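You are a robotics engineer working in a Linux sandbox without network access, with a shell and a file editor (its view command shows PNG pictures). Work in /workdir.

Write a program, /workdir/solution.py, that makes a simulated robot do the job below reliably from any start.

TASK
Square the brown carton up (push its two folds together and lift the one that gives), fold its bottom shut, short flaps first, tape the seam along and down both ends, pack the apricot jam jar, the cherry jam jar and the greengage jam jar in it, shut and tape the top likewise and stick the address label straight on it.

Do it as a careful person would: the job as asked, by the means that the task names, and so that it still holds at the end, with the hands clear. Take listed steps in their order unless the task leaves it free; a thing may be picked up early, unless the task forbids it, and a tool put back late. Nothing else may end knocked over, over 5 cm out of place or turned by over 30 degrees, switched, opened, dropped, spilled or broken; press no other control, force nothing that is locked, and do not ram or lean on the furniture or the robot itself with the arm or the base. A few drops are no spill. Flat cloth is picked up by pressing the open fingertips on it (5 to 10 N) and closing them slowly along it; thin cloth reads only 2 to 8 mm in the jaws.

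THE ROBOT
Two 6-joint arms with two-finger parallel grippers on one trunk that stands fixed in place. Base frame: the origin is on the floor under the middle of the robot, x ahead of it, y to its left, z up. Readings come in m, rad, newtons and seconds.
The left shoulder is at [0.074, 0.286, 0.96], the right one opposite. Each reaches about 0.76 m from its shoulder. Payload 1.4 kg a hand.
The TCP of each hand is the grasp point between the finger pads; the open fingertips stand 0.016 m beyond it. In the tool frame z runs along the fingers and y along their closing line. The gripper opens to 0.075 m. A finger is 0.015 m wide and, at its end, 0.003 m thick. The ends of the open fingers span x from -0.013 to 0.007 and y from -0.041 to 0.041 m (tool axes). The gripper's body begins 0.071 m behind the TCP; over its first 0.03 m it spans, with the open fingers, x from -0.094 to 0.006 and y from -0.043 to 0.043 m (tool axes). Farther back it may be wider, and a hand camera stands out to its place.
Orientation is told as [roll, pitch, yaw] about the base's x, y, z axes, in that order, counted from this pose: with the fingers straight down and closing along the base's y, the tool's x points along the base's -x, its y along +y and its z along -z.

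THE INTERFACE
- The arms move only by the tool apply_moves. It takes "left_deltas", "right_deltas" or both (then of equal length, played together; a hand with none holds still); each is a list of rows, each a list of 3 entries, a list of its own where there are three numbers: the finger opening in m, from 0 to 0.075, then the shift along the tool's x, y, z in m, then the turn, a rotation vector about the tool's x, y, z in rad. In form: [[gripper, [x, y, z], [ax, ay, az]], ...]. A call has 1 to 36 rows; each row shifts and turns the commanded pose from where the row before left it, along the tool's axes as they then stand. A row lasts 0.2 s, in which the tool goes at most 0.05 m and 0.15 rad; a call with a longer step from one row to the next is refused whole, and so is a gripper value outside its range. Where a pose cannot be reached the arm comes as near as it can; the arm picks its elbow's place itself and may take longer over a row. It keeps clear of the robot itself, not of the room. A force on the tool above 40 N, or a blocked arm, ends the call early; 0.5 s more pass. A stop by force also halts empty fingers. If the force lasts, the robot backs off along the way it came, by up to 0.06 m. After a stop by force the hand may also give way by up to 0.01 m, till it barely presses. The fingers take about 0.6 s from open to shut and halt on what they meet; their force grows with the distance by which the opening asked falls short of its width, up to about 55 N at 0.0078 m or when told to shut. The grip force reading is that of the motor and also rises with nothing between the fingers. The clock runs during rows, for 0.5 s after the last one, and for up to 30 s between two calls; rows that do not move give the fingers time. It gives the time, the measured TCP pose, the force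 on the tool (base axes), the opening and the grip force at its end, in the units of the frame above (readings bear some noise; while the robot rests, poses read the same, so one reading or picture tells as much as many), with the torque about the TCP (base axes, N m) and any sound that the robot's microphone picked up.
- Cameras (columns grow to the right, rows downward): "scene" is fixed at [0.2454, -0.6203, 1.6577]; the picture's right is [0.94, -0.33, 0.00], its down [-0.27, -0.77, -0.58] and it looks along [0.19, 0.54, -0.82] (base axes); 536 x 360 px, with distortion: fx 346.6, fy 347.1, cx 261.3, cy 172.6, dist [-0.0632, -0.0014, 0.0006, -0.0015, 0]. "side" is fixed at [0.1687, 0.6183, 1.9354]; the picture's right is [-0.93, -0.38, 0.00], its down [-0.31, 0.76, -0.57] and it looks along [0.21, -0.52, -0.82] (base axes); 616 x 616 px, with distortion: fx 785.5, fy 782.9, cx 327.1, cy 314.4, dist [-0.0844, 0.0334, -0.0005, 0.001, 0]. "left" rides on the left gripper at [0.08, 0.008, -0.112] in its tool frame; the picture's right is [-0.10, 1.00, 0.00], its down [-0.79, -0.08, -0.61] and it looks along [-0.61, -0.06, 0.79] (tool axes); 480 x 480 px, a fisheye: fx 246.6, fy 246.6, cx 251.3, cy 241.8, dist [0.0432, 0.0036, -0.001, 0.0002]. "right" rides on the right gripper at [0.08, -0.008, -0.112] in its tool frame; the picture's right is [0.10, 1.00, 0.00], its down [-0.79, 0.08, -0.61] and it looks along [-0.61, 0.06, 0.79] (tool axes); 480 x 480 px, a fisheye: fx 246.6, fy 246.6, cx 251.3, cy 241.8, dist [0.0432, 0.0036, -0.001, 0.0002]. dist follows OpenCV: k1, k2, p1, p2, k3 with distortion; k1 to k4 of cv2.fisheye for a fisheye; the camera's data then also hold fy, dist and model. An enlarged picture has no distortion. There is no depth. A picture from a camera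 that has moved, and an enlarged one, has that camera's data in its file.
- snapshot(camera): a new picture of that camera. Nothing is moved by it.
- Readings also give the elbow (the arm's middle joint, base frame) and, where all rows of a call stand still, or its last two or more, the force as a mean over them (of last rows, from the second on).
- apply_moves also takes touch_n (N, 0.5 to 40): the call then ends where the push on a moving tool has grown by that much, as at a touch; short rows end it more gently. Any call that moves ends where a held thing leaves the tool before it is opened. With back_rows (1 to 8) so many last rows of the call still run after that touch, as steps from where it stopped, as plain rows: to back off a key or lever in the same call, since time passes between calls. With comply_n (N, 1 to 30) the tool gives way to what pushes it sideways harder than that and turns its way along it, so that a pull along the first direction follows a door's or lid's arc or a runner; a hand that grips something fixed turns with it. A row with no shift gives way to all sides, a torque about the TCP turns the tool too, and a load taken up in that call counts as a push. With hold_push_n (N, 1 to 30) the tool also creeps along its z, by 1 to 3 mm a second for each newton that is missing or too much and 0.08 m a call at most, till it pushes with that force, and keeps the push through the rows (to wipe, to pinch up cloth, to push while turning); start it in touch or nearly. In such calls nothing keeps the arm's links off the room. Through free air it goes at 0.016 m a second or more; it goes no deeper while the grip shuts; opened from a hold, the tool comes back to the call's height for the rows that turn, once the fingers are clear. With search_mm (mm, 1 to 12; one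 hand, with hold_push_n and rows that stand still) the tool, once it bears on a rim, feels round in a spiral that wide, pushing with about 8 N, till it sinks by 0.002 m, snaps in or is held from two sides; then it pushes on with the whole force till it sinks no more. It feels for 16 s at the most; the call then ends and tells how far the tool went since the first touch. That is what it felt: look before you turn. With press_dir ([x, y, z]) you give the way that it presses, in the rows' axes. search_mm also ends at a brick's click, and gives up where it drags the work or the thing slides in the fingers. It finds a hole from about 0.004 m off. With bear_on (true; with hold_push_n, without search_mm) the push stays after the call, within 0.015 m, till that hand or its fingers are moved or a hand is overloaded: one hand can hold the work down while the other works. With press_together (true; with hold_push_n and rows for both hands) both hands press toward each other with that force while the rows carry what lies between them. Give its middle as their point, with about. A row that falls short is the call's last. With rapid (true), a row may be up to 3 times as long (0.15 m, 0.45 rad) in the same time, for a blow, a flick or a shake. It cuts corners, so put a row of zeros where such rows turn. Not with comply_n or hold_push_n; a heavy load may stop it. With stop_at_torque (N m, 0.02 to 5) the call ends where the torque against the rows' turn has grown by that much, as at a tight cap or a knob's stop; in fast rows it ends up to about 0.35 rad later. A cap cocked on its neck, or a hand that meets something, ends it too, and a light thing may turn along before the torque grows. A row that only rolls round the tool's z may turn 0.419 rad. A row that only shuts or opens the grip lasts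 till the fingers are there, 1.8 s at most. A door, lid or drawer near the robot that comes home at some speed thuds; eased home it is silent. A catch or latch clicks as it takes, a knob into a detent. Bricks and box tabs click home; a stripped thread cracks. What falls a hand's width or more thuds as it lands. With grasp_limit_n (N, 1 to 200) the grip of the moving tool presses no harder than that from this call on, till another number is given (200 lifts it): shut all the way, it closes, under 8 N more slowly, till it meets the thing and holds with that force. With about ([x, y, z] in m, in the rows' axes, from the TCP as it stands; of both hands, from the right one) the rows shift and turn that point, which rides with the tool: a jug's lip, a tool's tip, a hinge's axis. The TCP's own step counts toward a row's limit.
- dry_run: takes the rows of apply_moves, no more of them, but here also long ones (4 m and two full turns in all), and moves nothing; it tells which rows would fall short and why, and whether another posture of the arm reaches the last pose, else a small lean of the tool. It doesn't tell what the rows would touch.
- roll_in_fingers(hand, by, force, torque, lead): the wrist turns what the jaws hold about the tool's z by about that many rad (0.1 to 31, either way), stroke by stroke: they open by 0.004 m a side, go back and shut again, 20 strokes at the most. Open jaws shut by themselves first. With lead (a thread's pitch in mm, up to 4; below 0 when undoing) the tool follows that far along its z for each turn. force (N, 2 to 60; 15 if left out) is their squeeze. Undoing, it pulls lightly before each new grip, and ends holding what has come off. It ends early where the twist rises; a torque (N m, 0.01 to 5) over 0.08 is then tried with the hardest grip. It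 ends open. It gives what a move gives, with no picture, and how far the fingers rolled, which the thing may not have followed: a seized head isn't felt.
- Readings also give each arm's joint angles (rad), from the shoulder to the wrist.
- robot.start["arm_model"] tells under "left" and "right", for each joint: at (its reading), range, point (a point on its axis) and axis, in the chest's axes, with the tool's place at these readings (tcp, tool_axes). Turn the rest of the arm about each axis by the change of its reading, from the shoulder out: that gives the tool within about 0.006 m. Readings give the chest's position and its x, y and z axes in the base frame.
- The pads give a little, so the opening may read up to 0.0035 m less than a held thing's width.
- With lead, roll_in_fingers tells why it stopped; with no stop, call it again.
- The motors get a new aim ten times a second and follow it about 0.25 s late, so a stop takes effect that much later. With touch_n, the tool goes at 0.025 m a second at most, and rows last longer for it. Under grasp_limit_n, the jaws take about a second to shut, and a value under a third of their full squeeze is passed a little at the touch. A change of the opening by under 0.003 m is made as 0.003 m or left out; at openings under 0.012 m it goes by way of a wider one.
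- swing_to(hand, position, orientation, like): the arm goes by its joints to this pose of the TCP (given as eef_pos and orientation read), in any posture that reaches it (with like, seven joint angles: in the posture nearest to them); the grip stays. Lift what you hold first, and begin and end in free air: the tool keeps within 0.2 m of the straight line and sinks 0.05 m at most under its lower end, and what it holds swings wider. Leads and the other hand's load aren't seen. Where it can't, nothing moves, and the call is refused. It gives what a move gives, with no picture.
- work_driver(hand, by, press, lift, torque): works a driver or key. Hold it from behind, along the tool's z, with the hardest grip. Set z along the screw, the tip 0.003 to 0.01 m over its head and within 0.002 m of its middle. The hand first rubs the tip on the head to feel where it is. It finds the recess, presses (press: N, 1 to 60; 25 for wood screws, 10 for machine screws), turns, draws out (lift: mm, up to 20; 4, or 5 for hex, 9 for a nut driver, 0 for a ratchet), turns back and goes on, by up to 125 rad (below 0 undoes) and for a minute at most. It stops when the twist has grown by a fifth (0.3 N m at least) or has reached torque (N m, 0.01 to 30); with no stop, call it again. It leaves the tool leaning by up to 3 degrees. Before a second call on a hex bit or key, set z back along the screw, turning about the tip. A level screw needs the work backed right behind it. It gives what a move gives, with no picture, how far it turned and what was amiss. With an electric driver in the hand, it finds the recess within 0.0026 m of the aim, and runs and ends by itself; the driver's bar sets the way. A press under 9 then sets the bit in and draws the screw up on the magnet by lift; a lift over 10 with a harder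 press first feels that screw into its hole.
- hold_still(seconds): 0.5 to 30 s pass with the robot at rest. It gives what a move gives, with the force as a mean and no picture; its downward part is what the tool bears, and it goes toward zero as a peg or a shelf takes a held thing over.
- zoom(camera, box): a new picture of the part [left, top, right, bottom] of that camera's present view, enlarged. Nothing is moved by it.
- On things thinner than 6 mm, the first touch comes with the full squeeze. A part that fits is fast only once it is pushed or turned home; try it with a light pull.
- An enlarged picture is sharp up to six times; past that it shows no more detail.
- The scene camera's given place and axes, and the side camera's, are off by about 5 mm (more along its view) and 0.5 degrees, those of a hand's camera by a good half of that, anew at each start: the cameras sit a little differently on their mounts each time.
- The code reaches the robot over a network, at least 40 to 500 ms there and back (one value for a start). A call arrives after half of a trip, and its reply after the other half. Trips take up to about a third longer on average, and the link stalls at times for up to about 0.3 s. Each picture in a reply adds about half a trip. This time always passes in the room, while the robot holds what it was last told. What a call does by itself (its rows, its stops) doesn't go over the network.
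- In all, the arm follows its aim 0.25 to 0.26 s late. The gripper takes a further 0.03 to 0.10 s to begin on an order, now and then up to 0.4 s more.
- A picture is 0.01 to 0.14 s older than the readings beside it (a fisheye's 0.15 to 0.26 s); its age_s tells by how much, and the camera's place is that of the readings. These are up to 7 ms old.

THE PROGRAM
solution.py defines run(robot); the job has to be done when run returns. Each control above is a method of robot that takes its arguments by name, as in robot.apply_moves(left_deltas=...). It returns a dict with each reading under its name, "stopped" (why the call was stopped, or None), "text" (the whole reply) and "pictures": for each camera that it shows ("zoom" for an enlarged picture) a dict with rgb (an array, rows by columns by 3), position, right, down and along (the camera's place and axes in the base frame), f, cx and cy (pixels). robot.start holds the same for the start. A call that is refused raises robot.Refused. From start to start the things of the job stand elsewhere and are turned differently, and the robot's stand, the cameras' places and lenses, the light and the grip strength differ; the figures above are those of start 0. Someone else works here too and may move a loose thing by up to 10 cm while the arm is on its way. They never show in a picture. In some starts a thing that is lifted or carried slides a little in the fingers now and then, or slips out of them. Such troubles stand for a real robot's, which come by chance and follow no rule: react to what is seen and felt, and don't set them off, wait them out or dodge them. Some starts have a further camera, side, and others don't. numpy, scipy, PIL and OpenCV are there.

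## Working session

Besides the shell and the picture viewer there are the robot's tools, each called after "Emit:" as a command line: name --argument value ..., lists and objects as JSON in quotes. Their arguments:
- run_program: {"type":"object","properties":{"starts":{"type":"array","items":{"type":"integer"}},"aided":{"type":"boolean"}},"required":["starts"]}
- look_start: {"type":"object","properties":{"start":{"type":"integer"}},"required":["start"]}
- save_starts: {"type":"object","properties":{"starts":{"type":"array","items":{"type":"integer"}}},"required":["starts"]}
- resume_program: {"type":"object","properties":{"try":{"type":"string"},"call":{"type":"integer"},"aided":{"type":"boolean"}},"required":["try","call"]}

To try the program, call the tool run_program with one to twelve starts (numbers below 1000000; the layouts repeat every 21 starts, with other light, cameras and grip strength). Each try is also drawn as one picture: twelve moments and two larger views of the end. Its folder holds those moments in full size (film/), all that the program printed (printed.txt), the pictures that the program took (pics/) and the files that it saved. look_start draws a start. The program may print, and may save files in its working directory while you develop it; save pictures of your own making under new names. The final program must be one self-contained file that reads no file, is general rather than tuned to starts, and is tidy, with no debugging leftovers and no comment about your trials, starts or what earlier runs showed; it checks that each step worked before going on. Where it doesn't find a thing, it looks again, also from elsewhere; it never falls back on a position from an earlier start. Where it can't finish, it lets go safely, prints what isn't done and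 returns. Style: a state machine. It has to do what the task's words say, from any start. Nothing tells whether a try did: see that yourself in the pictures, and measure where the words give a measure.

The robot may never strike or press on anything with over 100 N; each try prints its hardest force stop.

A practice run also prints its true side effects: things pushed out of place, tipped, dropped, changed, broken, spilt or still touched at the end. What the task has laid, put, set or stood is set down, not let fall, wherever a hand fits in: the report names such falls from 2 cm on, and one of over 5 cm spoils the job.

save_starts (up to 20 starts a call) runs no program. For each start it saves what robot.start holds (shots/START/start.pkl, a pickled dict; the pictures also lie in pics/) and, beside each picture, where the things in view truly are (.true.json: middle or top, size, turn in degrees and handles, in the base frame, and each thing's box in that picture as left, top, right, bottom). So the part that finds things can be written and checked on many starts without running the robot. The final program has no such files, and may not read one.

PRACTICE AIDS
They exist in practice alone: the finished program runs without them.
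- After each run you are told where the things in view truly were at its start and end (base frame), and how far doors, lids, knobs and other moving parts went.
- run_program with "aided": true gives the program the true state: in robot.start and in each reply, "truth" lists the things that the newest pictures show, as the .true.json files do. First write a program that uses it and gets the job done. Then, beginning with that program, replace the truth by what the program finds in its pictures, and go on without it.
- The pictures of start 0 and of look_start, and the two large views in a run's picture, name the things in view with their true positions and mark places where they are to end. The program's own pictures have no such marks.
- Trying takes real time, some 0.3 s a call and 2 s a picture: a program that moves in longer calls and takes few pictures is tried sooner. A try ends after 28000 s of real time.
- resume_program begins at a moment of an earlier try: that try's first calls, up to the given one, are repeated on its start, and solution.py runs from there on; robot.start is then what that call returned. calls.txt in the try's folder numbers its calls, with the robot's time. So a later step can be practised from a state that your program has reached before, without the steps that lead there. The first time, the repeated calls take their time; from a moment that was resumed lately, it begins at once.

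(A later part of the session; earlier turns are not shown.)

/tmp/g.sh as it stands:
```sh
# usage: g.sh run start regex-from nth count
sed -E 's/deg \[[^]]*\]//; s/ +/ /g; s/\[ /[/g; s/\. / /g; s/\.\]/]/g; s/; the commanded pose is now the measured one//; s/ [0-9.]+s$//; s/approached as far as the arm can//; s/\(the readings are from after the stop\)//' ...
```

```bash
cd /workdir; cat dev/job1.py dev/motion.py
```

```text
JAR_NAMES = 'apricot', 'cherry', 'greengage'
TASKS = ('square the carton up', 'fold the bottom shut', 'tape the bottom', *(f'pack the {name} jam jar' for name in JAR_NAMES),
         'fold the top shut', 'tape the top', 'stick the label on straight')
JAR_TOP, LABEL_HEIGHT = .812, .815
JAR_LOAD, GUN_LOAD = (1.5, TIP), (4., vec(.09, -.02, 0))
CARD_WIDTHS, JAR_WIDTHS, GUN_WIDTHS = (.001, .0055), (.04, .058), (.017, .027)
ROLLER, RADIUS, HOOK_TIP = vec(.1965, .0333, -.004), .012, vec(-.003, .033, .016)
SLANT, HELD_AT, SET_ANGLE = .1, .235, 24


def holds(arm, widths):
    if MOCK: return True  #D
    return widths[0] < arm.width < widths[1]


def hook(flat, s, d, z, tilt=None, force=NONE):
    """The right hand with the tip of its lower finger at the flat carton; left to itself it lies as low as it can."""
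    if tilt is None:
        tilt = hook_tilt(flat)
    return Aim(flat.at(s, d, z), flat.Q @ rz(SLANT) @ ry(-tilt) @ rz(math.pi / 2) @ DOWN, .06, force, HOOK_TIP)


def hook_tilt(flat):
    return first_in_reach(np.arange(.95, .6, -.05), lambda tilt: [('right', hook(flat, .275, .146, -.005, tilt))])


def pin(flat, z, force=NONE):
    """The left hand, shut, over the flat carton's far flap."""
    return Aim(flat.at(.125, -.105, z), rz(-.6) @ ry(-.8) @ rz(1.25) @ DOWN, 0, force, TIP)


def hanging(place, yaw, tilt):
    """The right hand with the carton hanging from it, and the carton's axes: along, up its flaps, across."""
    Q = rz(yaw) @ ry(math.pi / 2 - tilt)
    aim = Aim(place, Q @ rz(SLANT) @ ry(-math.pi / 2) @ rz(math.pi / 2) @ DOWN, 0, point=TIP)
    return aim, Q @ -Y, Q @ -X, Q @ Z


def raised(aim, z):
    """The right hand that much higher, and as far back and leaning as its reach asks for."""
    out = (aim.p - BASE['right']) * [1, 1, 0]
    return leaning('right', aim.but(Z * z - unit(out) * max(0, norm(out) - .57) * z * 7), -Y)


def straddle(box, opening, h, down=0.):
    """The left hand at the near end, a finger on each long flap."""
    return Aim(box.at(-.078, 0, h), frame(rotv(-box.w * .4) @ -Z, x=-box.e), opening, -Z * down, TIP + X * .008)


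def steady(box, t, h, down=0.):
    """The left hand round the left upper edge of the shut carton."""
    R = frame(rotv(-box.e * .6) @ -Z, x=-box.e)
    return leaning('left', Aim(box.at(-.015, t, h), R, .05, -Z * down, pad(.05, -1)), -box.w, .4)


def pinching(label, slant, tilt, grip=0, back=0.):
    """The left hand at the near end of a label, slanting across it and tilted about its short side."""
    Q = rz(label.yaw)
    R = Q @ ry(tilt) @ rz(slant) @ frame(X, y=-Z)
    return Aim(label.centre + Q @ vec(-.042, -.015 * slant, 0) - R[:, 2] * back, R, grip, point=TIP)


class Job(Seer):
    """The state machine: each state is a method that gives the name of the next one."""
    def __init__(self, robot):
        super().__init__(robot)
        self.attempts, self.undone = {}, list(TASKS)
        self.end, self.packed = 'bottom', 0
        self.flat = self.box = self.spot = self.gun = self.jars = self.label = None
        self.taken_at = self.held = self.slant = None
        self.aside, self.rise, self.trim, self.sounds = 0., 0., NONE, []
        self.hold_at = .068

    def attempt(self, what, most):
        """Counts the attempts at a step, from 0, and gives up after the last."""
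        count = self.attempts[what] = self.attempts.get(what, -1) + 1
        if count >= most:
            raise Trouble('could not ' + what)
        return count

    def done(self, task):
        self.undone = [other for other in self.undone if other != task]

    def survey(self):
        """Finds the things of the job, and picks a spot for the carton that is on the table and clear of them."""
        pictures = self.calibrate()
        left, right = ([picture for picture in pictures if picture['camera'] != other][:4] for other in ('right', 'left'))
        self.park(*HANDS)
        self.flat = self.search(FLAT, Flat((.48, .03), rad(8)), 'right', pictures[:len(self.fixed) + 4], .14)
        self.gun = self.search(GUN, Pose(vec(.64, -.24, TABLE), -math.pi / 2), 'right', right)
        self.jars = self.search(JARS, Pose(vec(.44, -.33, JAR_TOP), 0), 'right', right, .21)
        self.label = self.search(LABEL, Pose(vec(.42, .33, LABEL_HEIGHT), 0), 'left', left, .15)
        jars, gun = np.mean([jar.centre for jar in self.jars], 0), self.gun.centre
        y = np.clip(gun[1] + .215 - (gun[0] - .6) * .4, np.clip(jars[1] + .275, -.01, .04), .055)
        x = np.clip(min(self.label.centre[0] + .04, jars[0] - .01), .45, .48)
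        self.spot = Box((x, y), WORK_YAW + rad(np.interp(y, [.015, .055], [0, 4])), SEAM_ON_FLAPS)
        print('spot', self.spot.centre)  #D
        return 'pry'

    def pry(self):
        """Slides a finger under the upper bottom flap of the flat carton, against the other hand, and pinches it."""
        attempt = self.attempt('open the flat carton', 7)
        firm, s, higher = ((1, .26, 0), (1.2, .25, .003), (1, .265, -.002), (.8, .255, .005))[attempt % 4]
        flat = self.flat = self.close_in(
            FLAT, self.flat, ('right', 'left'),
            lambda flat: dict(left=pin(flat, .13).but(by_joints=True), right=hook(flat, .265, .13, .15).but(by_joints=True)),
            lambda flat: dict(left=pin(flat, .04), right=hook(flat, .265, .1, .03)))
        push, low = unit(-flat.n - flat.e * .48), hook_tilt(flat)
        self.move(left=pin(flat, .008, -Z * 2), right=hook(flat, .265, .1, .006, force=-Z * 2), speed=.05)
        self.show('down')  #D
        level = self.right.at(HOOK_TIP)[2] - TABLE - .005 + higher
        self.move(left=pin(flat, .008, -Z * 6 - push), speed=.07,
                  right=[hook(flat, .27, .11, level + .022), hook(flat, .275, .146, level + .016), hook(flat, .275, .144, level)])
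        self.settle('right', within=.0015)
        for place, tilt, force, speed in (((s, .11, level - .002), low, 0, .05), ((s, .11, level - .002), low, firm, .05),
                                          ((s, .11, level + .012), low + .05, 2.2 * firm, .025),
                                          ((s - .002, .102, level + .07), 1.02, 2.4 * firm, .05), ((.248, .079, level + .06), 1.02, 3.2, .05)):
            stopped = self.move(right=hook(flat, *place, tilt, push * force + Z * (force > 1.5) * .5), speed=speed)
            self.show('in', 'right'); self.depth()  #D
            if stopped:
                break
        else:
            self.move(right=self.right.aim.but(point=TIP, grip=0, shift=self.right.R[:, 1] * .03), rest=3)
            self.depth(); self.angles(); self.show('shut')  #D
            if holds(self.right, CARD_WIDTHS):
                return 'square'
        self.move(right=[hook(flat, .26, .09, .025), hook(flat, .26, .14, .025), hook(flat, .26, .14, .1)], left=pin(flat, .06), speed=.08)
        return 'pry'

    def square(self):
        """Lifts the carton by its flap and pushes the free fold toward the held one, well past square."""
        place = vec(.42, self.spot.centre[1] + .04, 1.097)

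        def door(angle, force, gap=.007):
            hold, e, d, w = hanging(place, .35, tilt)
            a = rad(angle)
            along, out = -math.cos(a) * e - math.sin(a) * w, math.cos(a) * w - math.sin(a) * e
            touch = place - e * (HELD_AT - .15) - d * .06 + w * .008 + along * .12 + out * gap
            lean = np.interp(angle, [0, 70], [.3, 1.1])
            return dict(left=Aim(touch, frame(-d - lean * out, x=along), 0, -out * force, TIP),
                        right=hold.but(point=hold.R.T @ (touch - hold.tcp), force=out * force * .9))

        for tilt in np.arange(.45, .8, .05):
            if all(margin(hand, aim.tcp, aim.R) > .05 for step in ((0, 0, .04), (60, 0), (130, 0)) for hand, aim in door(*step).items()):
                break
        print('tilt', tilt, [round(margin(hand, aim.tcp, aim.R), 2) for angle in (0, 60, 130) for hand, aim in door(angle, 0).items()])  #D
        held, start = self.right.aim.but(force=NONE, p=self.right.at(TIP)), door(0, 0, .04)
        self.move(left=self.left.aim.but(vec(-.02, .05, .12), force=NONE), right=held.but(vec(-.01, .02, .05)), speed=.12)
        aside = leaning('left', start['left'].but(Z * .05), -Y, .3)
        self.move(left=leaning('left', aside.but(Y * .1), -Y).but(by_joints=True), speed=.25)
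        self.move(right=[hanging(vec(.42, min(held.p[1] + .02, place[1]), 1.02), .25, .9)[0], hanging(place, .35, tilt)[0]], speed=.15)
        self.angles('hang')  #D
        if holds(self.right, CARD_WIDTHS):
            self.move(left=[aside, start['left']], right=start['right'], speed=.15)
            self.in_step(*(door(*step) for step in ((2, 1), (20, 3.5), (40, 3.5), (60, 3), (80, 2.5), (100, 2), (116, 2), (134, 2))), speed=.1, rest=12)
            self.angles('door')  #D
            self.in_step(door(100, 0), door(70, 0, .03), speed=.12)
            self.move(left=self.left.aim.but(vec(0, .12, .03), force=NONE), speed=.2)
            self.angles('sprung')  #D
        self.park('left')
        return 'stand' if holds(self.right, CARD_WIDTHS) else 'regain_flat'

    def regain_flat(self):
        """Finds the carton where it has fallen flat again."""
        self.park(*HANDS)
        self.flat = self.search(FLAT, Flat(self.spot.centre, rad(15)), 'right', self.look(*HANDS, *self.fixed), .16)
        return 'pry'

    def in_step(self, *steps, **how):
        """Moves both hands through these pairs of aims."""
        return self.move(**{hand: [aims[hand] for aims in steps] for hand in HANDS}, **how)

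    def stand(self):
        """Sets the carton down on its top flaps, on one edge first, and eases it over onto the other."""
        box, opening = self.spot.but(centre=self.spot.centre + X * .02), .035
        yaw = box.yaw + math.pi / 2

        def grip_at(tilt):
            aside, height = -.074 - .206 * math.sin(tilt) + .148 * math.cos(tilt), .206 * math.cos(tilt) + .148 * math.sin(tilt)
            return box.centre + box.way(HELD_AT - .255, aside, height)

        tilt = first_in_reach(np.arange(.2, .52, .03), lambda t: [('right', hanging(grip_at(t) + Z * .01, yaw, t)[0])], .04)
        down = hanging(grip_at(tilt) + Z * .003, yaw, tilt)[0]
        self.move(right=[hanging(down.p + Z * .032, yaw, tilt + .1)[0], down], speed=.13)
        self.show('down', 'right'); self.angles(f'tilt {tilt:.2f}')  #D
        finger = pad(opening, np.sign(down.R[:, 1] @ box.w))
        way = [Aim(grip_at(tilt * (1 - k)) + box.way(0, .008, .012) * k, hanging(NONE, yaw, tilt + .35 * k)[0].R, opening, point=finger)
               for k in (.3, .65, 1)]
        self.move(right=down.but(grip=.012), rest=1)
        self.move(right=way, speed=.1)
        self.angles('eased')  #D
        clear = way[-1].but(R=rotv(box.e * .12) @ way[-1].R)
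        self.move(right=[clear.but(box.way(0, .005, .055)), clear.but(box.way(0, -.06, .095))], speed=.12)
        try:
            self.box = self.search(BOX, self.spot.but(skew=.15), 'right', self.peer(self.spot, *HANDS), skew=.3)
        except Trouble:
            return 'regain_flat'
        self.done('square the carton up')
        self.park('left')
        return 'crease'

HANDS = ('left', 'right')
DEAD_BAND = vec(.007, .021, .017, .018, .017, .014)
SAG = vec(0, 0, .003, 0, 0, 0)
STIFFNESS = vec(80, 80, 80, 10, 10, 10)
MOST_LEAD = .095
TIP = vec(-.003, 0, .016)
NONE = np.zeros(3)


class Aim:
    """Where a point of the tool is to be, how the tool is turned, and the force it is to exert there."""
    def __init__(self, p, R, grip=None, force=NONE, point=NONE, by_joints=False):
        self.p, self.R, self.grip = np.array(p, float), R, grip
        self.force, self.point, self.by_joints = np.array(force, float), np.array(point, float), by_joints

    @property
    def tcp(self):
        return self.p - self.R @ self.point

    def at(self, point):
        return self.tcp + self.R @ point

    def but(self, shift=NONE, **changes):
        fields = dict(p=self.p, R=self.R, grip=self.grip, force=self.force, point=self.point)
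        if 'point' in changes:
            fields['p'] = self.at(changes['point'])
        fields.update(changes)
        fields['p'] = fields['p'] + shift
        return Aim(**fields)

    def toward(self, other, t, hand):
        force = self.force + (other.force - self.force) * t
        grip = self.grip if other.grip is None else other.grip
        if other.by_joints:
            q0, q1 = ik(hand, self.tcp, self.R)[0], ik(hand, other.tcp, other.R)[0]
            p, R, _ = fk(hand, q0 + (q1 - q0) * t)
            return Aim(p + R @ other.point, R, grip, force, other.point)
        p0 = self.at(other.point)
        return Aim(p0 + (other.p - p0) * t, self.R @ rotv(logr(self.R.T @ other.R) * t), grip, force, other.point)


class Arm:
    """Turns aims into commands that make up for the joints' friction and softness."""
    def __init__(self, hand, reading):
        self.hand = hand
        self.read(reading)
        self.aim = Aim(self.p, self.R, min(self.width, .075))
        self.sent = self.raw
        self.q_aim = self.q
        self.lag, self.trim = np.zeros(6), np.zeros(6)
        self.load, self.astray = None, False

    def read(self, reading):
        self.raw = vec(*reading[self.hand + '_eef_pos']), from_rpy(reading[self.hand + '_orientation'])
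        self.force, self.width = vec(*reading[self.hand + '_contact_force']), reading[self.hand + '_grip_width']
        self.q = ik(self.hand, *self.raw)[0] + ZEROS[self.hand]
        self.p, self.R, _ = fk(self.hand, self.q)

    def set_zeros(self, zeros):
        ZEROS[self.hand] = zeros
        self.p, self.R, _ = fk(self.hand, self.q)
        self.aim = Aim(*fk(self.hand, self.q_aim)[:2], self.aim.grip)

    def at(self, point):
        return self.p + self.R @ point

    def miss(self):
        return self.at(self.aim.point) - self.aim.p

    def command(self, aim):
        q = ik(self.hand, aim.tcp, aim.R)[0]
        self.lag = np.clip(self.lag + (q - self.q_aim) / .003, -1, 1)
        self.aim, self.q_aim = aim, q
        torque = np.zeros(6)
        if aim.force.any():
            torque += twists(self.hand, q, aim.p)[:3].T @ aim.force
        if self.load is not None:
            weight, centre = self.load
            torque += twists(self.hand, q, aim.at(centre))[:3].T @ (Z * weight)
        lead = DEAD_BAND * self.lag - SAG + self.trim + torque / STIFFNESS
        lead *= min(1, MOST_LEAD / (norm(fk(self.hand, q + lead)[0] - aim.tcp) + 1e-6))
        return fk(self.hand, np.clip(q + lead, SEND_LO, SEND_HI) - ZEROS[self.hand])[:2]

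    def row_to(self, pose, grip):
        (p0, R0), self.sent = self.sent, pose
        return [float(np.clip(grip, 0, .075)), (R0.T @ (pose[0] - p0)).tolist(), logr(R0.T @ pose[1]).tolist()]

    def rebase(self):
        """After a stop the command is the measured pose."""
        self.sent = self.raw
        self.aim, self.q_aim = Aim(self.p, self.R, self.aim.grip), self.q


SEND_LO, SEND_HI = LO + vec(.01, .01, .3, .008, .01, .01), HI - .008


class Body:
    """Both arms."""
    def __init__(self, robot):
        self.robot = robot
        self.arms = {hand: Arm(hand, robot.start) for hand in HANDS}
        self.left, self.right = self.arms['left'], self.arms['right']
        self.heard = ''

    def call(self, name, **args):
        reply = getattr(self.robot, name)(**args)
        self.heard += ''.join(line for line in reply['text'].split('\n') if line.startswith('heard'))
        if 'left_eef_pos' in reply:
            for arm in self.arms.values():
                arm.read(reply)
        return reply

    def move(self, speed=.18, rest=0, options=None, **ways):
        """Plays lists of aims, both hands in step; tells why the robot stopped, if it did.
        A stop for something that left the fingers is passed over: the steps check their grips themselves."""
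        ways = {hand: [way] if isinstance(way, Aim) else list(way) for hand, way in ways.items() if way is not None}
        self.heard = ''
        for _ in range(3):
            standing = {hand: [arm.aim] for hand, arm in self.arms.items()}
            stopped, reached = self.play(ways, speed, rest, options or {})
            if 'left the tool' not in (stopped or ''):
                break
            ways = {**standing, **{hand: way[min(reached, len(way) - 1):] for hand, way in ways.items()}}
        return stopped

    def knots(self, ways, speed):
        """Each hand's aims from the present one on, and how far along the path each lies."""
        knots, marks = {hand: [self.arms[hand].aim] for hand in ways}, [0.]
        for k in range(max(len(way) for way in ways.values())):
            length = 1e-4
            for hand, way in ways.items():
                a, goal = knots[hand][-1], way[min(k, len(way) - 1)]
                b = goal.but(grip=a.grip if goal.grip is None else goal.grip, by_joints=goal.by_joints)
                knots[hand].append(b)
                middle = a.toward(b, .5, hand)
                length = max(length, norm(middle.tcp - a.tcp) + norm(b.tcp - middle.tcp), norm(logr(a.R.T @ b.R)) / 3.3,
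                             norm(b.force - a.force) / 300, .02 * speed if b.grip != a.grip else 0)
            marks.append(marks[-1] + length)
        return knots, marks

    def play(self, ways, speed, rest, options):
        """Turns the aims into rows and sends them; gives the reason of a stop and the number of the aim at hand."""
        knots, marks = self.knots(ways, speed)
        count = max(1, math.ceil(marks[-1] / (.2 * speed) + .7))
        pace = np.minimum(1, .55 * np.minimum(np.arange(1, count + 1), np.arange(count, 0, -1) * .8))
        poses, grips, numbers = {hand: [self.arms[hand].sent] for hand in ways}, {hand: [] for hand in ways}, []
        for s in list(np.cumsum(pace) / pace.sum() * marks[-1]) + [marks[-1]] * rest:
            k = min(int(np.searchsorted(marks, s - 1e-9)), len(marks) - 1) - 1
            t = min(1., (s - marks[k]) / (marks[k + 1] - marks[k]))
            aims = {hand: knots[hand][k].toward(knots[hand][k + 1], t, hand) for hand in ways}
            ends = {hand: (poses[hand][-1], self.arms[hand].command(aims[hand])) for hand in ways}
            parts = max(1, *(math.ceil(max(norm(p1 - p0) / .0495, norm(logr(R0.T @ R1)) / .149)) for (p0, R0), (p1, R1) in ends.values()))
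            numbers += [k] * parts
            for hand, ((p0, R0), (p1, R1)) in ends.items():
                poses[hand] += [(p0 + (p1 - p0) * i / parts, R0 @ rotv(logr(R0.T @ R1) * i / parts)) for i in range(1, parts + 1)]
                grips[hand] += [aims[hand].grip] * parts
        size = math.ceil(len(numbers) / math.ceil(len(numbers) / 36))
        for first in range(0, len(numbers), size):
            rows = {hand + '_deltas': [self.arms[hand].row_to(pose, grip) for pose, grip in
                                       zip(poses[hand][first + 1:first + size + 1], grips[hand][first:])] for hand in ways}
            reply = self.call('apply_moves', **rows, **options)
            if reply['stopped']:
                for arm in self.arms.values():
                    arm.rebase()
                row = re.search(r'row (\d+)', reply['stopped'])
                return reply['stopped'], numbers[first + (int(row[1]) - 1 if row else 0)]
            if 'would meet' in reply['text']:
                for hand in ways:
                    self.halt(hand)
                return 'out of reach', numbers[first]
            for hand in re.findall(r'(left|right) hand out of reach', reply['text']):
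                self.arms[hand].astray = True
        return None, len(marks)

    def swing(self, hand, aim):
        """Goes by the joints through free air; this also puts the command on a known pose."""
        arm = self.arms[hand]
        arm.trim = np.zeros(6)
        p, R = arm.command(aim.but(grip=arm.aim.grip))
        self.call('swing_to', hand=hand, position=p.tolist(), orientation=to_rpy(R).tolist())
        arm.sent, arm.astray = (p, R), False

    def halt(self, hand):
        """Puts the command on the place where the hand stands, after rows that were left out."""
        arm = self.arms[hand]
        arm.rebase()
        try:
            self.swing(hand, arm.aim)
        except self.robot.Refused:
            arm.astray = True

    def settle(self, *hands, tries=2, within=.002):
        """Trims the commands until the hands, in free air, read as aimed."""
        for _ in range(tries):
            off = [self.arms[hand] for hand in hands
                   if norm(self.arms[hand].at(self.arms[hand].aim.point) - self.arms[hand].aim.p) > within
                   or norm(logr(self.arms[hand].R.T @ self.arms[hand].aim.R)) > 6 * within]
            if not off:
                return
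            for arm in off:
                error = arm.q_aim - arm.q
                big = np.abs(error) > .003
                turned = big & (error * arm.lag < 0)
                arm.trim += np.where(big & (turned | (np.abs(arm.lag) > .9)), .8 * error, 0)
                arm.lag = np.where(big, np.sign(error), arm.lag)
            self.move(rest=1, **{arm.hand: arm.aim for arm in off})
```

```bash
cd /workdir; for s in 27 28; do echo "#### $s"; /tmp/g.sh 096 $s '^== tip_over' 1 60; done
```

```text
#### 27
== tip_over call 199 t=354.6
 see [204] carton lrss 0.025 score 0.19 (0.448 -0.001) yaw -23.7 skew 0.02 [90, 90, 90, 90] | err -10 -4 yaw 0.3 skew 0.01 true 90
 see [204] carton lrss 0.12 score 0.19 (0.448 -0.001) yaw -24.0 skew 0.02 [90, 90, 90, 90] | err -10 -4 yaw 0.0 skew 0.01 true 90 
squeezed l p [0.408 0.096 0.879] err [-2 -2 -1] F [5.9 7.9 -0.4] w 0.075 m 0.58
squeezed r p [0.349 -0.037 0.879] err [-0 2 -1] F [-5.7 -8.9 -0.3] w 0.075 m 0.51
z 0.19 l p [0.433 0.085 0.935] err [0 -3 5] F [1.8 6.7 -0.6] w 0.075 m 0.54
z 0.19 r p [0.37 -0.047 0.933] err [-1 3 3] F [-4 -7.4 -1.3] w 0.075 m 0.73
z 0.225 l p [0.47 0.063 0.969] err [-0 -2 4] F [0.6 6.2 -1.2] w 0.075 m 0.11
z 0.225 r p [0.393 -0.06 0.968] err [-2 5 3] F [-5.8 -7.8 -1.7] w 0.075 m 0.92
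z 0.245 l p [0.457 0.015 1.003] err [-30 -39 18] F [-3.9 -0.7 -1.7] w 0.075 m 0.10
z 0.245 r p [0.422 -0.056 1.012] err [9 19 27] F [-1.6 -0.6 -0.1] w 0.0747 m 1.02
z 0.215 l p [0.478 0 0.97 ] err [-40 -37 15] F [-2.3 0.8 -0.4] w 0.075 m 0.11
z 0.215 r p [0.452 -0.065 0.986] err [9 27 31] F [-2.4 -0.2 -0.1] w 0.0747 m 0.95
z 0.175 l p [0.521 -0.024 0.966] err [-31 -42 51] F [-2.2 2.7 4.9] w 0.0747 m 0.08
z 0.175 r p [0.494 -0.084 0.958] err [17 29 43] F [-1.7 -1 1.9] w 0.0747 m 0.88
 see [220] carton on its end lrss 0.1 score 0.36 (0.414 0.031) yaw -57.2 skew 0.00 [0, 0, 0, 0] | err -7 1 yaw -0.1
 see [220] carton lrss 0.1 score 0.07 (0.469 -0.053) yaw -56.1 skew -0.01 [90, 90, 90, 90] | err 28 -54 yaw -89.1 skew -0.03 true 
 see [220] carton on its end lrss 0.025 score 0.09 (0.449 0.003) yaw -27.5 skew 0.00 [0, 0, 0, 0] | err 28 -28 yaw 29.6 BAD
 see [220] carton on its end lrss 0.12 score 0.36 (0.414 0.031) yaw -57.2 skew 0.00 [0, 0, 0, 0] | err -6 1 yaw -0.1
== turn_over call 220 t=386.0
== tip_over call 220 t=386.0
squeezed l p [0.576 0.021 0.867] err [69 -5 -51] F [3.5 6 -2.4] w 0.0744 m -0.46
squeezed r p [0.379 -0.057 0.913] err [-2 -2 -5] F [-9.4 -7 -1.4] w 0.075 m 0.54
z 0.215 l p [0.589 0.03 0.904] err [90 -9 -51] F [6.6 2.9 -1.4] w 0.0747 m -0.56
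z 0.215 r p [0.382 -0.047 0.962] err [9 -4 7] F [-6 -5.4 -1.2] w 0.075 m 0.50
z 0.245 l p [0.59 0.037 0.917] err [102 -18 -68] F [2.9 3.3 -2.2] w 0.0747 m -0.65
z 0.245 r p [0.368 -0.026 0.992] err [6 0 7] F [-5.8 -4 -2.5] w 0.075 m 0.46
z 0.245 l p [0.504 0.08 1.003] err [16 25 18] F [7.7 8.1 3.2] w 0.0744 m 0.10
z 0.245 r p [0.401 -0.072 0.978] err [-11 3 -7] F [-5.6 -9.3 -3.4] w 0.075 m 1.02
z 0.215 l p [0.473 0.032 0.996] err [-45 -6 41] F [0 0 0.8] w 0.075 m 0.11
z 0.215 r p [0.453 -0.067 0.985] err [10 25 30] F [-2.2 0.4 -1 ] w 0.0747 m 0.95
z 0.175 l p [0.482 0.019 0.966] err [-71 2 51] F [-2.9 1.5 3.1] w 0.0747 m 0.08
z 0.175 r p [0.49 -0.086 0.947] err [12 27 32] F [-2.7 0.2 -0.4] w 0.0747 m 0.88
 see [236] carton on its end lrss 0.1 score 0.52 (0.385 0.038) yaw -24.7 skew 0.00 [0, 0, 0, 0] | err -8 -0 yaw -0.2
 see [236] carton lrss 0.1 score 0.15 (0.365 0.045) yaw -24.4 skew 0.01 [90, 90, 90, 90] | err -61 21 yaw 90.6 skew -0.00 true 90 
 see [236] carton on its end lrss 0.025 score 0.12 (0.473 -0.004) yaw -25.2 skew 0.00 [0, 0, 0, 0] | err 80 -42 yaw -0.7 BAD
 see [236] carton on its end lrss 0.12 score 0.52 (0.385 0.038) yaw -24.7 skew 0.00 [0, 0, 0, 0] | err -8 0 yaw -0.2
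== turn_over call 236 t=419.0
== tip_over call 236 t=419.0
squeezed l p [0.475 0.084 0.935] err [9 0 17] F [-1.9 5.3 -0.5] w 0.075 m 0.08
squeezed r p [0.408 -0.047 0.926] err [4 5 8] F [-4.6 -6 -0.8] w 0.075 m 0.96
z 0.215 l p [0.453 0.098 0.952] err [1 8 -3] F [3.6 5.4 -1.9] w 0.075 m 0.08
z 0.215 r p [0.395 -0.038 0.972] err [5 9 17] F [-2.2 -6 -1.2] w 0.075 m 1.01
z 0.245 l p [0.433 0.107 0.984] err [-2 8 -1] F [5.8 4.6 -0.9] w 0.075 m 0.10
z 0.245 r p [0.376 -0.03 0.997] err [4 8 12] F [-1.3 -6.1 -2.2] w 0.075 m 0.99
z 0.245 l p [0.471 0.043 1.008] err [-17 -11 23] F [-2.8 0.2 -2.2] w 0.075 m 0.10
z 0.245 r p [0.42 -0.052 1.009] err [7 23 24] F [-0.7 -0.3 -0.6] w 0.0747 m 1.02
#### 28
== tip_over call 201 t=349.1
 see [206] carton lrss 0.025 score 0.25 (0.447 -0.016) yaw -24.3 skew -0.03 [90, 90, 90, 90] | err -8 -3 yaw -2.3 skew -0.03 true 
 see [206] carton lrss 0.12 score 0.25 (0.447 -0.017) yaw -24.6 skew -0.03 [90, 90, 90, 90] | err -8 -3 yaw -2.6 skew -0.04 true 9
squeezed l p [0.41 0.085 0.878] err [-0 2 -2] F [5.5 10.7 -0.3] w 0.0751 m 0.53
squeezed r p [0.347 -0.054 0.878] err [0 -0 -2] F [-5.2 -10.8 0.3] w 0.0751 m 0.47
z 0.19 l p [0.433 0.071 0.932] err [0 -1 2] F [1.2 7.4 -1.3] w 0.0751 m 0.55
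z 0.19 r p [0.368 -0.067 0.931] err [-2 -3 1] F [-3.9 -7.7 -1.3] w 0.0751 m 0.69
z 0.225 l p [0.472 0.064 0.967] err [2 -1 2] F [0.4 6.8 -2 ] w 0.0751 m 0.09
z 0.225 r p [0.391 -0.066 0.966] err [-4 -1 1] F [-6 -7.5 -0.6] w 0.0751 m 0.92
z 0.245 l p [0.472 0.032 0.997] err [-15 -23 12] F [-1.6 0.3 0.6] w 0.0751 m 0.10
z 0.245 r p [0.417 -0.064 1.006] err [5 11 21] F [-0.6 -0.4 0.6] w 0.0747 m 1.02
z 0.215 l p [0.479 0.002 0.97 ] err [-39 -35 15] F [-1.2 1.1 -0.2] w 0.0751 m 0.11
z 0.215 r p [0.451 -0.069 0.986] err [8 24 31] F [-2.2 0.1 -0.7] w 0.0747 m 0.96
z 0.175 l p [0.518 -0.027 0.966] err [-34 -44 51] F [-1.7 2.8 5.8] w 0.0747 m 0.08
z 0.175 r p [0.494 -0.088 0.96 ] err [17 24 45] F [-2.2 -2.2 1.7] w 0.0747 m 0.88
 see [222] carton on its end lrss 0.1 score 0.09 (0.569 0.039) yaw -35.1 skew 0.00 [0, 0, 0, 0] | err 134 38 yaw -58.8 BAD
 see [222] carton lrss 0.1 score 0.37 (0.501 0.033) yaw -6.1 skew -0.02 [90, 90, 90, 90] | err -6 1 yaw -1.1 skew -0.03 true 90 90
 see [222] carton lrss 0.025 score 0.05 (0.465 -0.016) yaw -28.1 skew 0.02 [90, 90, 90, 90] | err -42 -49 yaw -23.1 skew 0.01 true
 see [222] carton lrss 0.12 score 0.37 (0.501 0.033) yaw -6.1 skew -0.02 [90, 90, 90, 90] | err -6 1 yaw -1.1 skew -0.03 true 90 9
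== tip_over call 222 t=380.5
squeezed l p [0.436 0.11 0.883] err [1 -5 3] F [2.8 6.5 0.4] w 0.0751 m 0.63
squeezed r p [0.421 -0.026 0.887] err [2 7 7] F [-1.5 -8.1 0.7] w 0.0751 m 0.87
z 0.19 l p [0.449 0.082 0.946] err [-10 -31 16] F [-2.2 -1 -0.3] w 0.0751 m 0.62
z 0.19 r p [0.438 -0.004 0.959] err [-5 32 29] F [-2 -0.7 -0.5] w 0.0747 m 0.92
z 0.225 l p [0.443 0.031 0.982] err [-27 -34 17] F [-3.4 0.2 0.2] w 0.0751 m 0.09
z 0.225 r p [0.406 -0.04 0.999] err [11 25 34] F [1.8 0.7 0 ] w 0.0747 m 0.92
z 0.245 l p [0.462 0.019 1.004] err [-25 -36 19] F [-3.6 0.8 -0.8] w 0.0751 m 0.10
z 0.245 r p [0.427 -0.052 1.015] err [14 22 30] F [-2.1 -0.9 -0.4] w 0.0747 m 1.02
z 0.215 l p [0.481 0.001 0.963] err [-37 -37 8] F [-3.1 -0.4 -0.3] w 0.0751 m 0.11
z 0.215 r p [0.453 -0.07 0.981] err [11 22 26] F [-2.7 -0.1 -0.5] w 0.0747 m 0.96
z 0.175 l p [0.518 -0.023 0.93 ] err [-34 -40 15] F [-3.7 1.4 -1.9] w 0.0751 m 0.08
z 0.175 r p [0.491 -0.087 0.945] err [13 26 30] F [-1.9 -0.2 -0.4] w 0.0747 m 0.88
 see [238] carton on its end lrss 0.1 score 0.06 (0.477 -0.073) yaw -36.4 skew 0.00 [0, 0, 0, 0] |
 see [238] carton lrss 0.1 score 0.35 (0.492 0.012) yaw 1.9 skew -0.03 [90, 90, 90, 90] | err -6 -1 yaw -0.1 skew -0.03 true 90 90
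 see [238] carton lrss 0.025 score 0.06 (0.441 -0.029) yaw -28.4 skew -0.01 [90, 90, 90, 90] | err -57 -42 yaw -30.4 skew -0.02 tr
 see [238] carton lrss 0.12 score 0.34 (0.492 0.012) yaw 1.9 skew -0.03 [90, 90, 90, 90] | err -6 -1 yaw -0.1 skew -0.03 true 90 9
== tip_over call 238 t=410.6
squeezed l p [0.414 0.077 0.886] err [-0 -7 6] F [-2.4 7.4 -0.2] w 0.0751 m 0.80
squeezed r p [0.421 -0.059 0.886] err [2 7 6] F [-2.1 -7.7 0.2] w 0.0751 m 0.80
z 0.19 l p [0.433 0.054 0.953] err [-7 -31 23] F [-1.4 0 0.1] w 0.0751 m 0.75
z 0.19 r p [0.435 -0.034 0.954] err [-9 30 24] F [-2.4 -1.2 -1 ] w 0.0747 m 0.76
z 0.225 l p [0.44 0.029 0.986] err [-30 -36 21] F [-3.8 0.5 -1.2] w 0.0751 m 0.09
z 0.225 r p [0.407 -0.041 0.998] err [12 24 33] F [2.7 0.6 0.3] w 0.0747 m 0.92
z 0.245 l p [0.454 0.019 1.007] err [-34 -36 22] F [-2.6 0 -1.2] w 0.0751 m 0.10
z 0.245 r p [0.429 -0.052 1.014] err [17 23 29] F [-2 -1.1 -1 ] w 0.0747 m 1.02
z 0.215 l p [0.477 -0 0.97 ] err [-40 -38 15] F [-3.3 1.6 -1.1] w 0.0751 m 0.11
z 0.215 r p [0.458 -0.069 0.983] err [15 23 28] F [-1.8 -0.4 -0.1] w 0.0747 m 0.96
```

```bash
cd /workdir; for d in runs/09[0-6]_start*; do n=$(grep -c '^== tip_over' $d/log.txt); [ $n -gt 0 ] && { echo "$d tips=$n"; awk '/^== tip_over/{k++} k==1' $d/log.txt | grep -E '^(squeezed|z 0.(19|225|245)) ' | head -8 | sed -E 's/deg \[[^]]*\]//; s/ +/ /g; s/\[ /[/g; s/\. / /g; s/\.\]/]/g; s/p \[[^]]*\]//; s/ w .*//' | tr '\n' ';' | sed 's/err//g; s/squeezed/sq/g'| cut -c1-330; echo; }; done; grep -n "9, -.002\|, [0-9], -.002" dev/bak094/job3.py
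```

```text
runs/093_start14 tips=1
sq l   [0 3 -4] F [4.7 7.3 -0.2];sq r   [-0 -1 -3] F [-5.1 -9.8 -0.3];z 0.19 l   [5 0 -1] F [0.4 7.1 -1.2];z 0.19 r   [3 -3 -3] F [-2 -6.1 -1.2];z 0.225 l   [3 2 -4] F [0.4 5.4 -0.5];z 0.225 r   [0 -0 -4] F [-5.5 -5.9 -1.4];z 0.245 l   [2 4 -3] F [-1.7 6.8 -1.4];z 0.245 r   [1 1 -6] F [-4.7 -6.3 -1.5];

runs/093_start19 tips=1
sq l   [-3 2 -4] F [4.8 6 -0.5];sq r   [2 -1 -4] F [-4.7 -6.8 0 ];z 0.19 l   [3 0 1] F [1.1 5.3 -1.3];z 0.19 r   [4 -1 -1] F [-4.6 -5.7 -1 ];z 0.225 l   [1 0 1] F [0.1 4.9 -1.1];z 0.225 r   [4 -3 -6] F [-4.9 -6.2 -1.6];z 0.245 l   [1 2 -0] F [-1.3 6.3 -2.3];z 0.245 r   [5 -1 -5] F [-5 -6.1 -2.5];

runs/093_start3 tips=1
sq l   [-1 -0 1] F [6.6 7.3 -0.2];sq r   [3 -2 3] F [-4.7 -8.4 0.8];z 0.19 l   [3 -1 4] F [1.2 5.9 -0.1];z 0.19 r   [5 -2 5] F [-3.3 -5.2 -2.1];z 0.225 l   [-2 -2 5] F [-0.6 5.4 -1.8];z 0.225 r   [5 -4 -4] F [-5.1 -6.9 -1.6];z 0.245 l   [3 0 1] F [1.8 6.6 0.3];z 0.245 r   [5 -0 0] F [-5.1 -7.1 -1.1];

runs/094_start0 tips=1
sq l   [-0 -1 4] F [4.8 6.1 0.7];sq r   [1 2 -1] F [-4.1 -7.8 -0.4];z 0.19 l   [4 -3 9] F [0.1 6.1 -0.8];z 0.19 r   [2 1 -0] F [-3.6 -5.7 -1.6];z 0.225 l   [2 -4 8] F [-0.4 5.2 -1.1];z 0.225 r   [1 0 -6] F [-5.6 -5.8 -1.5];z 0.245 l   [0 -2 9] F [0.8 5.8 -1.1];z 0.245 r   [1 2 -6] F [-4.7 -6.1 -1.5];

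runs/094_start12 tips=1
sq l   [-4 -0 -0] F [4 7.1 0 ];sq r   [3 2 1] F [-4.2 -6.3 -1.6];z 0.19 l   [-3 -1 4] F [0.3 6.2 -0.5];z 0.19 r   [4 -0 2] F [-2 -5.5 -1.8];z 0.225 l   [-2 -1 4] F [-0.7 5.8 -0.4];z 0.225 r   [3 0 -3] F [-4.4 -6 -2 ];z 0.245 l   [0 1 -0] F [-1.2 5.8 -2 ];z 0.245 r   [4 1 -2] F [-5.2 -5.5 -0.7];

runs/094_start15 tips=1
sq l   [-2 -1 -3] F [5.3 6.3 -0.1];sq r   [1 1 -1] F [-4.4 -7.1 -0.4];z 0.19 l   [4 -2 -1] F [0.2 5.8 -1.4];z 0.19 r   [7 -1 -1] F [-3.1 -6 -1.2];z 0.225 l   [1 -1 -2] F [-0.3 4.9 -2.2];z 0.225 r   [5 1 -4] F [-4.9 -6 -1.4];z 0.245 l   [-0 0 0] F [-1.3 5.2 -1.7];z 0.245 r   [8 -1 -7] F [-4.9 -4.7 -1.2];

runs/094_start16 tips=1
sq l   [-1 1 1] F [3.8 7 -1 ];sq r   [2 -1 -1] F [-3.4 -7.7 -0.7];z 0.19 l   [2 -1 4] F [0.1 6.9 -1.1];z 0.19 r   [1 -3 -2] F [-2.2 -6.1 -0.9];z 0.225 l   [-2 1 4] F [0.5 5.3 -1.6];z 0.225 r   [-2 -0 0] F [-4.7 -5.2 -0.5];z 0.245 l   [-2 2 -3] F [-0.1 4.7 -1.8];z 0.245 r   [-1 -0 4] F [-4.3 -5.2 -1.3];

runs/094_start2 tips=1
sq l   [-2 -2 -5] F [5.4 6.2 -1.6];sq r   [3 3 7] F [-3.8 -6.7 -0.7];z 0.19 l   [4 -3 -0] F [0.3 6.6 -1.9];z 0.19 r   [6 3 10] F [-3.6 -5.5 -0.7];z 0.225 l   [-0 -0 -3] F [0.1 5.9 -1.4];z 0.225 r   [5 4 5] F [-4.4 -6.1 -0.9];z 0.245 l   [1 -2 -0] F [-0.7 6.2 -2 ];z 0.245 r   [5 3 2] F [-4.7 -5.1 -1.2];

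runs/094_start4 tips=1
sq l   [1 -1 2] F [5 6.7 -0.8];sq r   [6 1 2] F [-4.2 -8.6 1.2];z 0.19 l   [4 -2 8] F [0.1 5.8 -1 ];z 0.19 r   [7 -0 2] F [-3 -5.7 -1.5];z 0.225 l   [10 -6 5] F [-1 5 -3.1];z 0.225 r   [5 -1 -2] F [-4.9 -5.7 -1.1];z 0.245 l   [-2 -38 22] F [-2.7 0 -0.6];z 0.245 r   [14 14 21] F [-1.9 0.1 0.4];

runs/094_start5 tips=1
sq l   [-4 -3 -1] F [3.9 6 0.6];sq r   [0 1 1] F [-3.4 -6.9 0 ];z 0.19 l   [4 -3 0] F [0.1 5.3 -1.5];z 0.19 r   [4 3 3] F [-3.7 -5.8 -1.3];z 0.225 l   [0 1 -4] F [0.1 4.9 -1.3];z 0.225 r   [4 6 1] F [-5.6 -6.3 -0.8];z 0.245 l   [-3 1 -3] F [-0.6 5 -2.8];z 0.245 r   [3 3 -2] F [-5 -6.2 -1.2];

runs/094_start7 tips=1
sq l   [1 1 0] F [2.9 7.3 -0.7];sq r   [2 -3 -1] F [-3.1 -9.1 0.6];z 0.19 l   [3 -3 4] F [-0.6 6.8 -1 ];z 0.19 r   [4 -7 -1] F [-1.9 -6.5 -1.9];z 0.225 l   [0 -1 2] F [-1.8 5.5 -2.5];z 0.225 r   [-2 -4 -1] F [-5.9 -6.3 -1 ];z 0.245 l   [2 -2 1] F [-0.6 6.2 -2.5];z 0.245 r   [-1 -4 -0] F [-4.9 -6 -1.8];

runs/094_start8 tips=1
sq l   [0 1 1] F [5.5 7.3 -1 ];sq r   [2 0 -2] F [-4.3 -7.9 -0.1];z 0.19 l   [2 -0 4] F [0.9 5.9 -0.5];z 0.19 r   [2 -0 -3] F [-3.1 -6.5 -2.2];z 0.225 l   [2 1 -0] F [-0.6 4.6 -0.7];z 0.225 r   [1 1 -6] F [-5.2 -6.7 -2.1];z 0.245 l   [2 3 0] F [0.2 5.9 -0.8];z 0.245 r   [2 2 -4] F [-5.1 -6.1 -1.2];

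runs/094_start9 tips=1
sq l   [-4 -2 0] F [5.2 6 -0.9];sq r   [1 5 3] F [-4 -6.9 -0.9];z 0.19 l   [1 -3 6] F [0.3 6.1 -1.3];z 0.19 r   [3 4 5] F [-2.5 -5.6 -1.6];z 0.225 l   [-3 -2 5] F [-1.2 5.6 -0.3];z 0.225 r   [1 4 -1] F [-4.5 -5 -2 ];z 0.245 l   [-22 -24 13] F [-4.4 0 -0.8];z 0.245 r   [11 12 13] F [-0.9 -0.5 -0.4];

runs/096_start23 tips=1
sq l   [-3 -0 -3] F [4.8 7.1 -1.1];sq r   [1 4 3] F [-5.7 -9.4 0.6];z 0.19 l   [2 -0 2] F [0.5 7.1 -0.7];z 0.19 r   [5 5 5] F [-4 -7.4 -1.1];z 0.225 l   [-3 3 -2] F [0.6 7.3 -1.6];z 0.225 r   [5 6 2] F [-6.1 -7.1 -1.5];z 0.245 l   [-1 2 -2] F [0.3 7.6 -1.3];z 0.245 r   [6 5 0] F [-7 -6.9 -2.2];

runs/096_start25 tips=1
sq l   [5 -3 1] F [6.6 8.1 -1.7];sq r   [3 2 5] F [-4.5 -9.8 -0.2];z 0.19 l   [5 -3 6] F [1.6 8.2 -1.6];z 0.19 r   [2 2 9] F [-4.2 -6.5 -0.7];z 0.225 l   [24 -10 0] F [-0.7 4.9 -3.6];z 0.225 r   [2 5 15] F [-5.3 -6.8 -0.1];z 0.245 l   [28 -10 6] F [-0.4 4.6 -3.7];z 0.245 r   [-1 10 17] F [-5.2 -4.8 0 ];

runs/096_start26 tips=1
sq l   [-2 -2 2] F [5.4 8.5 -0.6];sq r   [2 2 4] F [-4.2 -9.6 -0.4];z 0.19 l   [5 -1 1] F [2.3 8 -0.7];z 0.19 r   [7 3 9] F [-4 -6.9 -1.4];z 0.225 l   [-1 -2 1] F [0.7 7.4 -2 ];z 0.225 r   [5 -0 0] F [-6.6 -9 -1.3];z 0.245 l   [-1 2 -0] F [0.5 7.6 -2.3];z 0.245 r   [6 3 4] F [-5.6 -7.5 -1.6];

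runs/096_start27 tips=3
sq l   [-2 -2 -1] F [5.9 7.9 -0.4];sq r   [-0 2 -1] F [-5.7 -8.9 -0.3];z 0.19 l   [0 -3 5] F [1.8 6.7 -0.6];z 0.19 r   [-1 3 3] F [-4 -7.4 -1.3];z 0.225 l   [-0 -2 4] F [0.6 6.2 -1.2];z 0.225 r   [-2 5 3] F [-5.8 -7.8 -1.7];z 0.245 l   [-30 -39 18] F [-3.9 -0.7 -1.7];z 0.245 r   [9 19 27] F [-1.6 -0.6 -0.1];

runs/096_start28 tips=6
sq l   [-0 2 -2] F [5.5 10.7 -0.3];sq r   [0 -0 -2] F [-5.2 -10.8 0.3];z 0.19 l   [0 -1 2] F [1.2 7.4 -1.3];z 0.19 r   [-2 -3 1] F [-3.9 -7.7 -1.3];z 0.225 l   [2 -1 2] F [0.4 6.8 -2 ];z 0.225 r   [-4 -1 1] F [-6 -7.5 -0.6];z 0.245 l   [-15 -23 12] F [-1.6 0.3 0.6];z 0.245 r   [5 11 21] F [-0.6 -0.4 0.6];

runs/096_start29 tips=1
sq l   [-1 -1 1] F [6 8.2 0.8];sq r   [3 1 3] F [-4 -8.3 0.9];z 0.19 l   [2 -2 3] F [1.5 8.5 -0.7];z 0.19 r   [5 1 4] F [-4.7 -8.4 -1.4];z 0.225 l   [0 1 1] F [0.3 7 -0.9];z 0.225 r   [5 2 2] F [-5.9 -7.3 -0.6];z 0.245 l   [-1 2 -1] F [-0.1 7.4 -2.8];z 0.245 r   [4 1 3] F [-5.4 -7.3 -1.9];

runs/096_start30 tips=1
sq l   [-1 -3 -0] F [5.1 7.1 -0.2];sq r   [3 4 1] F [-5.1 -8.6 -0.9];z 0.19 l   [0 -3 7] F [0.7 8.2 -1.6];z 0.19 r   [3 3 2] F [-3.8 -6 -2.2];z 0.225 l   [-1 -1 5] F [0.2 7.1 -2.9];z 0.225 r   [3 4 -3] F [-5.7 -6.5 -2.1];z 0.245 l   [1 -2 6] F [2.4 6.4 -1.1];z 0.245 r   [5 2 -7] F [-5.8 -6.8 -2.4];

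runs/096_start31 tips=1
sq l   [-2 -1 -2] F [6.6 7.5 -1.1];sq r   [0 -3 -1] F [-5.2 -9.1 -1.2];z 0.19 l   [-2 -4 4] F [0.6 7.8 -1.2];z 0.19 r   [-1 -5 1] F [-4.5 -5.3 -2.2];z 0.225 l   [-4 -2 2] F [0.8 7.6 0.3];z 0.225 r   [-6 -2 4] F [-4.7 -7.2 -1.4];z 0.245 l   [-1 -1 -4] F [-0.2 7.2 -1.8];z 0.245 r   [-5 0 8] F [-6.5 -6.6 -0.6];

runs/096_start32 tips=1
sq l   [-0 -2 -1] F [5.6 9.2 -0.3];sq r   [-0 1 3] F [-4.6 -10.1 -0.3];z 0.19 l   [4 -2 3] F [1.9 8 -0.3];z 0.19 r   [3 1 8] F [-4.5 -7.5 -1.8];z 0.225 l   [2 -1 2] F [0.9 7.9 -1.6];z 0.225 r   [3 2 5] F [-5.7 -6.5 -1.5];z 0.245 l   [1 1 -2] F [0.2 7 -2.3];z 0.245 r   [4 3 6] F [-5.4 -6.6 -0.7];

runs/096_start37 tips=1
sq l   [-3 0 -1] F [4.3 8.8 -0.7];sq r   [3 -1 -2] F [-5 -9.9 -1.2];z 0.19 l   [-0 -2 5] F [1.3 8.1 -0.4];z 0.19 r   [6 -3 -3] F [-3.7 -7.1 -1.2];z 0.225 l   [1 0 4] F [0.4 7.3 -0.9];z 0.225 r   [4 -0 -4] F [-6.3 -7.5 -0.7];z 0.245 l   [7 -1 5] F [0.1 6.8 -2 ];z 0.245 r   [7 0 -3] F [-5.7 -7 -2.1];

runs/096_start39 tips=1
sq l   [-2 -1 -2] F [5.1 7.5 -0.3];sq r   [2 -1 -3] F [-5.5 -9.5 -1.1];z 0.19 l   [3 -2 3] F [1.9 8.1 -0.9];z 0.19 r   [5 -0 -1] F [-3.9 -8.2 -0.9];z 0.225 l   [-0 -1 3] F [0.3 7.9 -1.4];z 0.225 r   [4 -0 -6] F [-6.3 -8.6 -1.9];z 0.245 l   [1 0 -1] F [1.8 6.9 -1.7];z 0.245 r   [4 1 -7] F [-7.1 -6.5 -1.9];

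26:        self.in_step(clasp(box, -.075, .14, .5, 1, -.002), clasp(box, -.075, .14, .5, 7, -.002), speed=.05)
29:            self.in_step(clasp(at, s, z, lean, 7, -.002), speed=.07)grep: runs/090_start11/log.txt: No such file or directory
bash: [: -gt: unary operator expected
```

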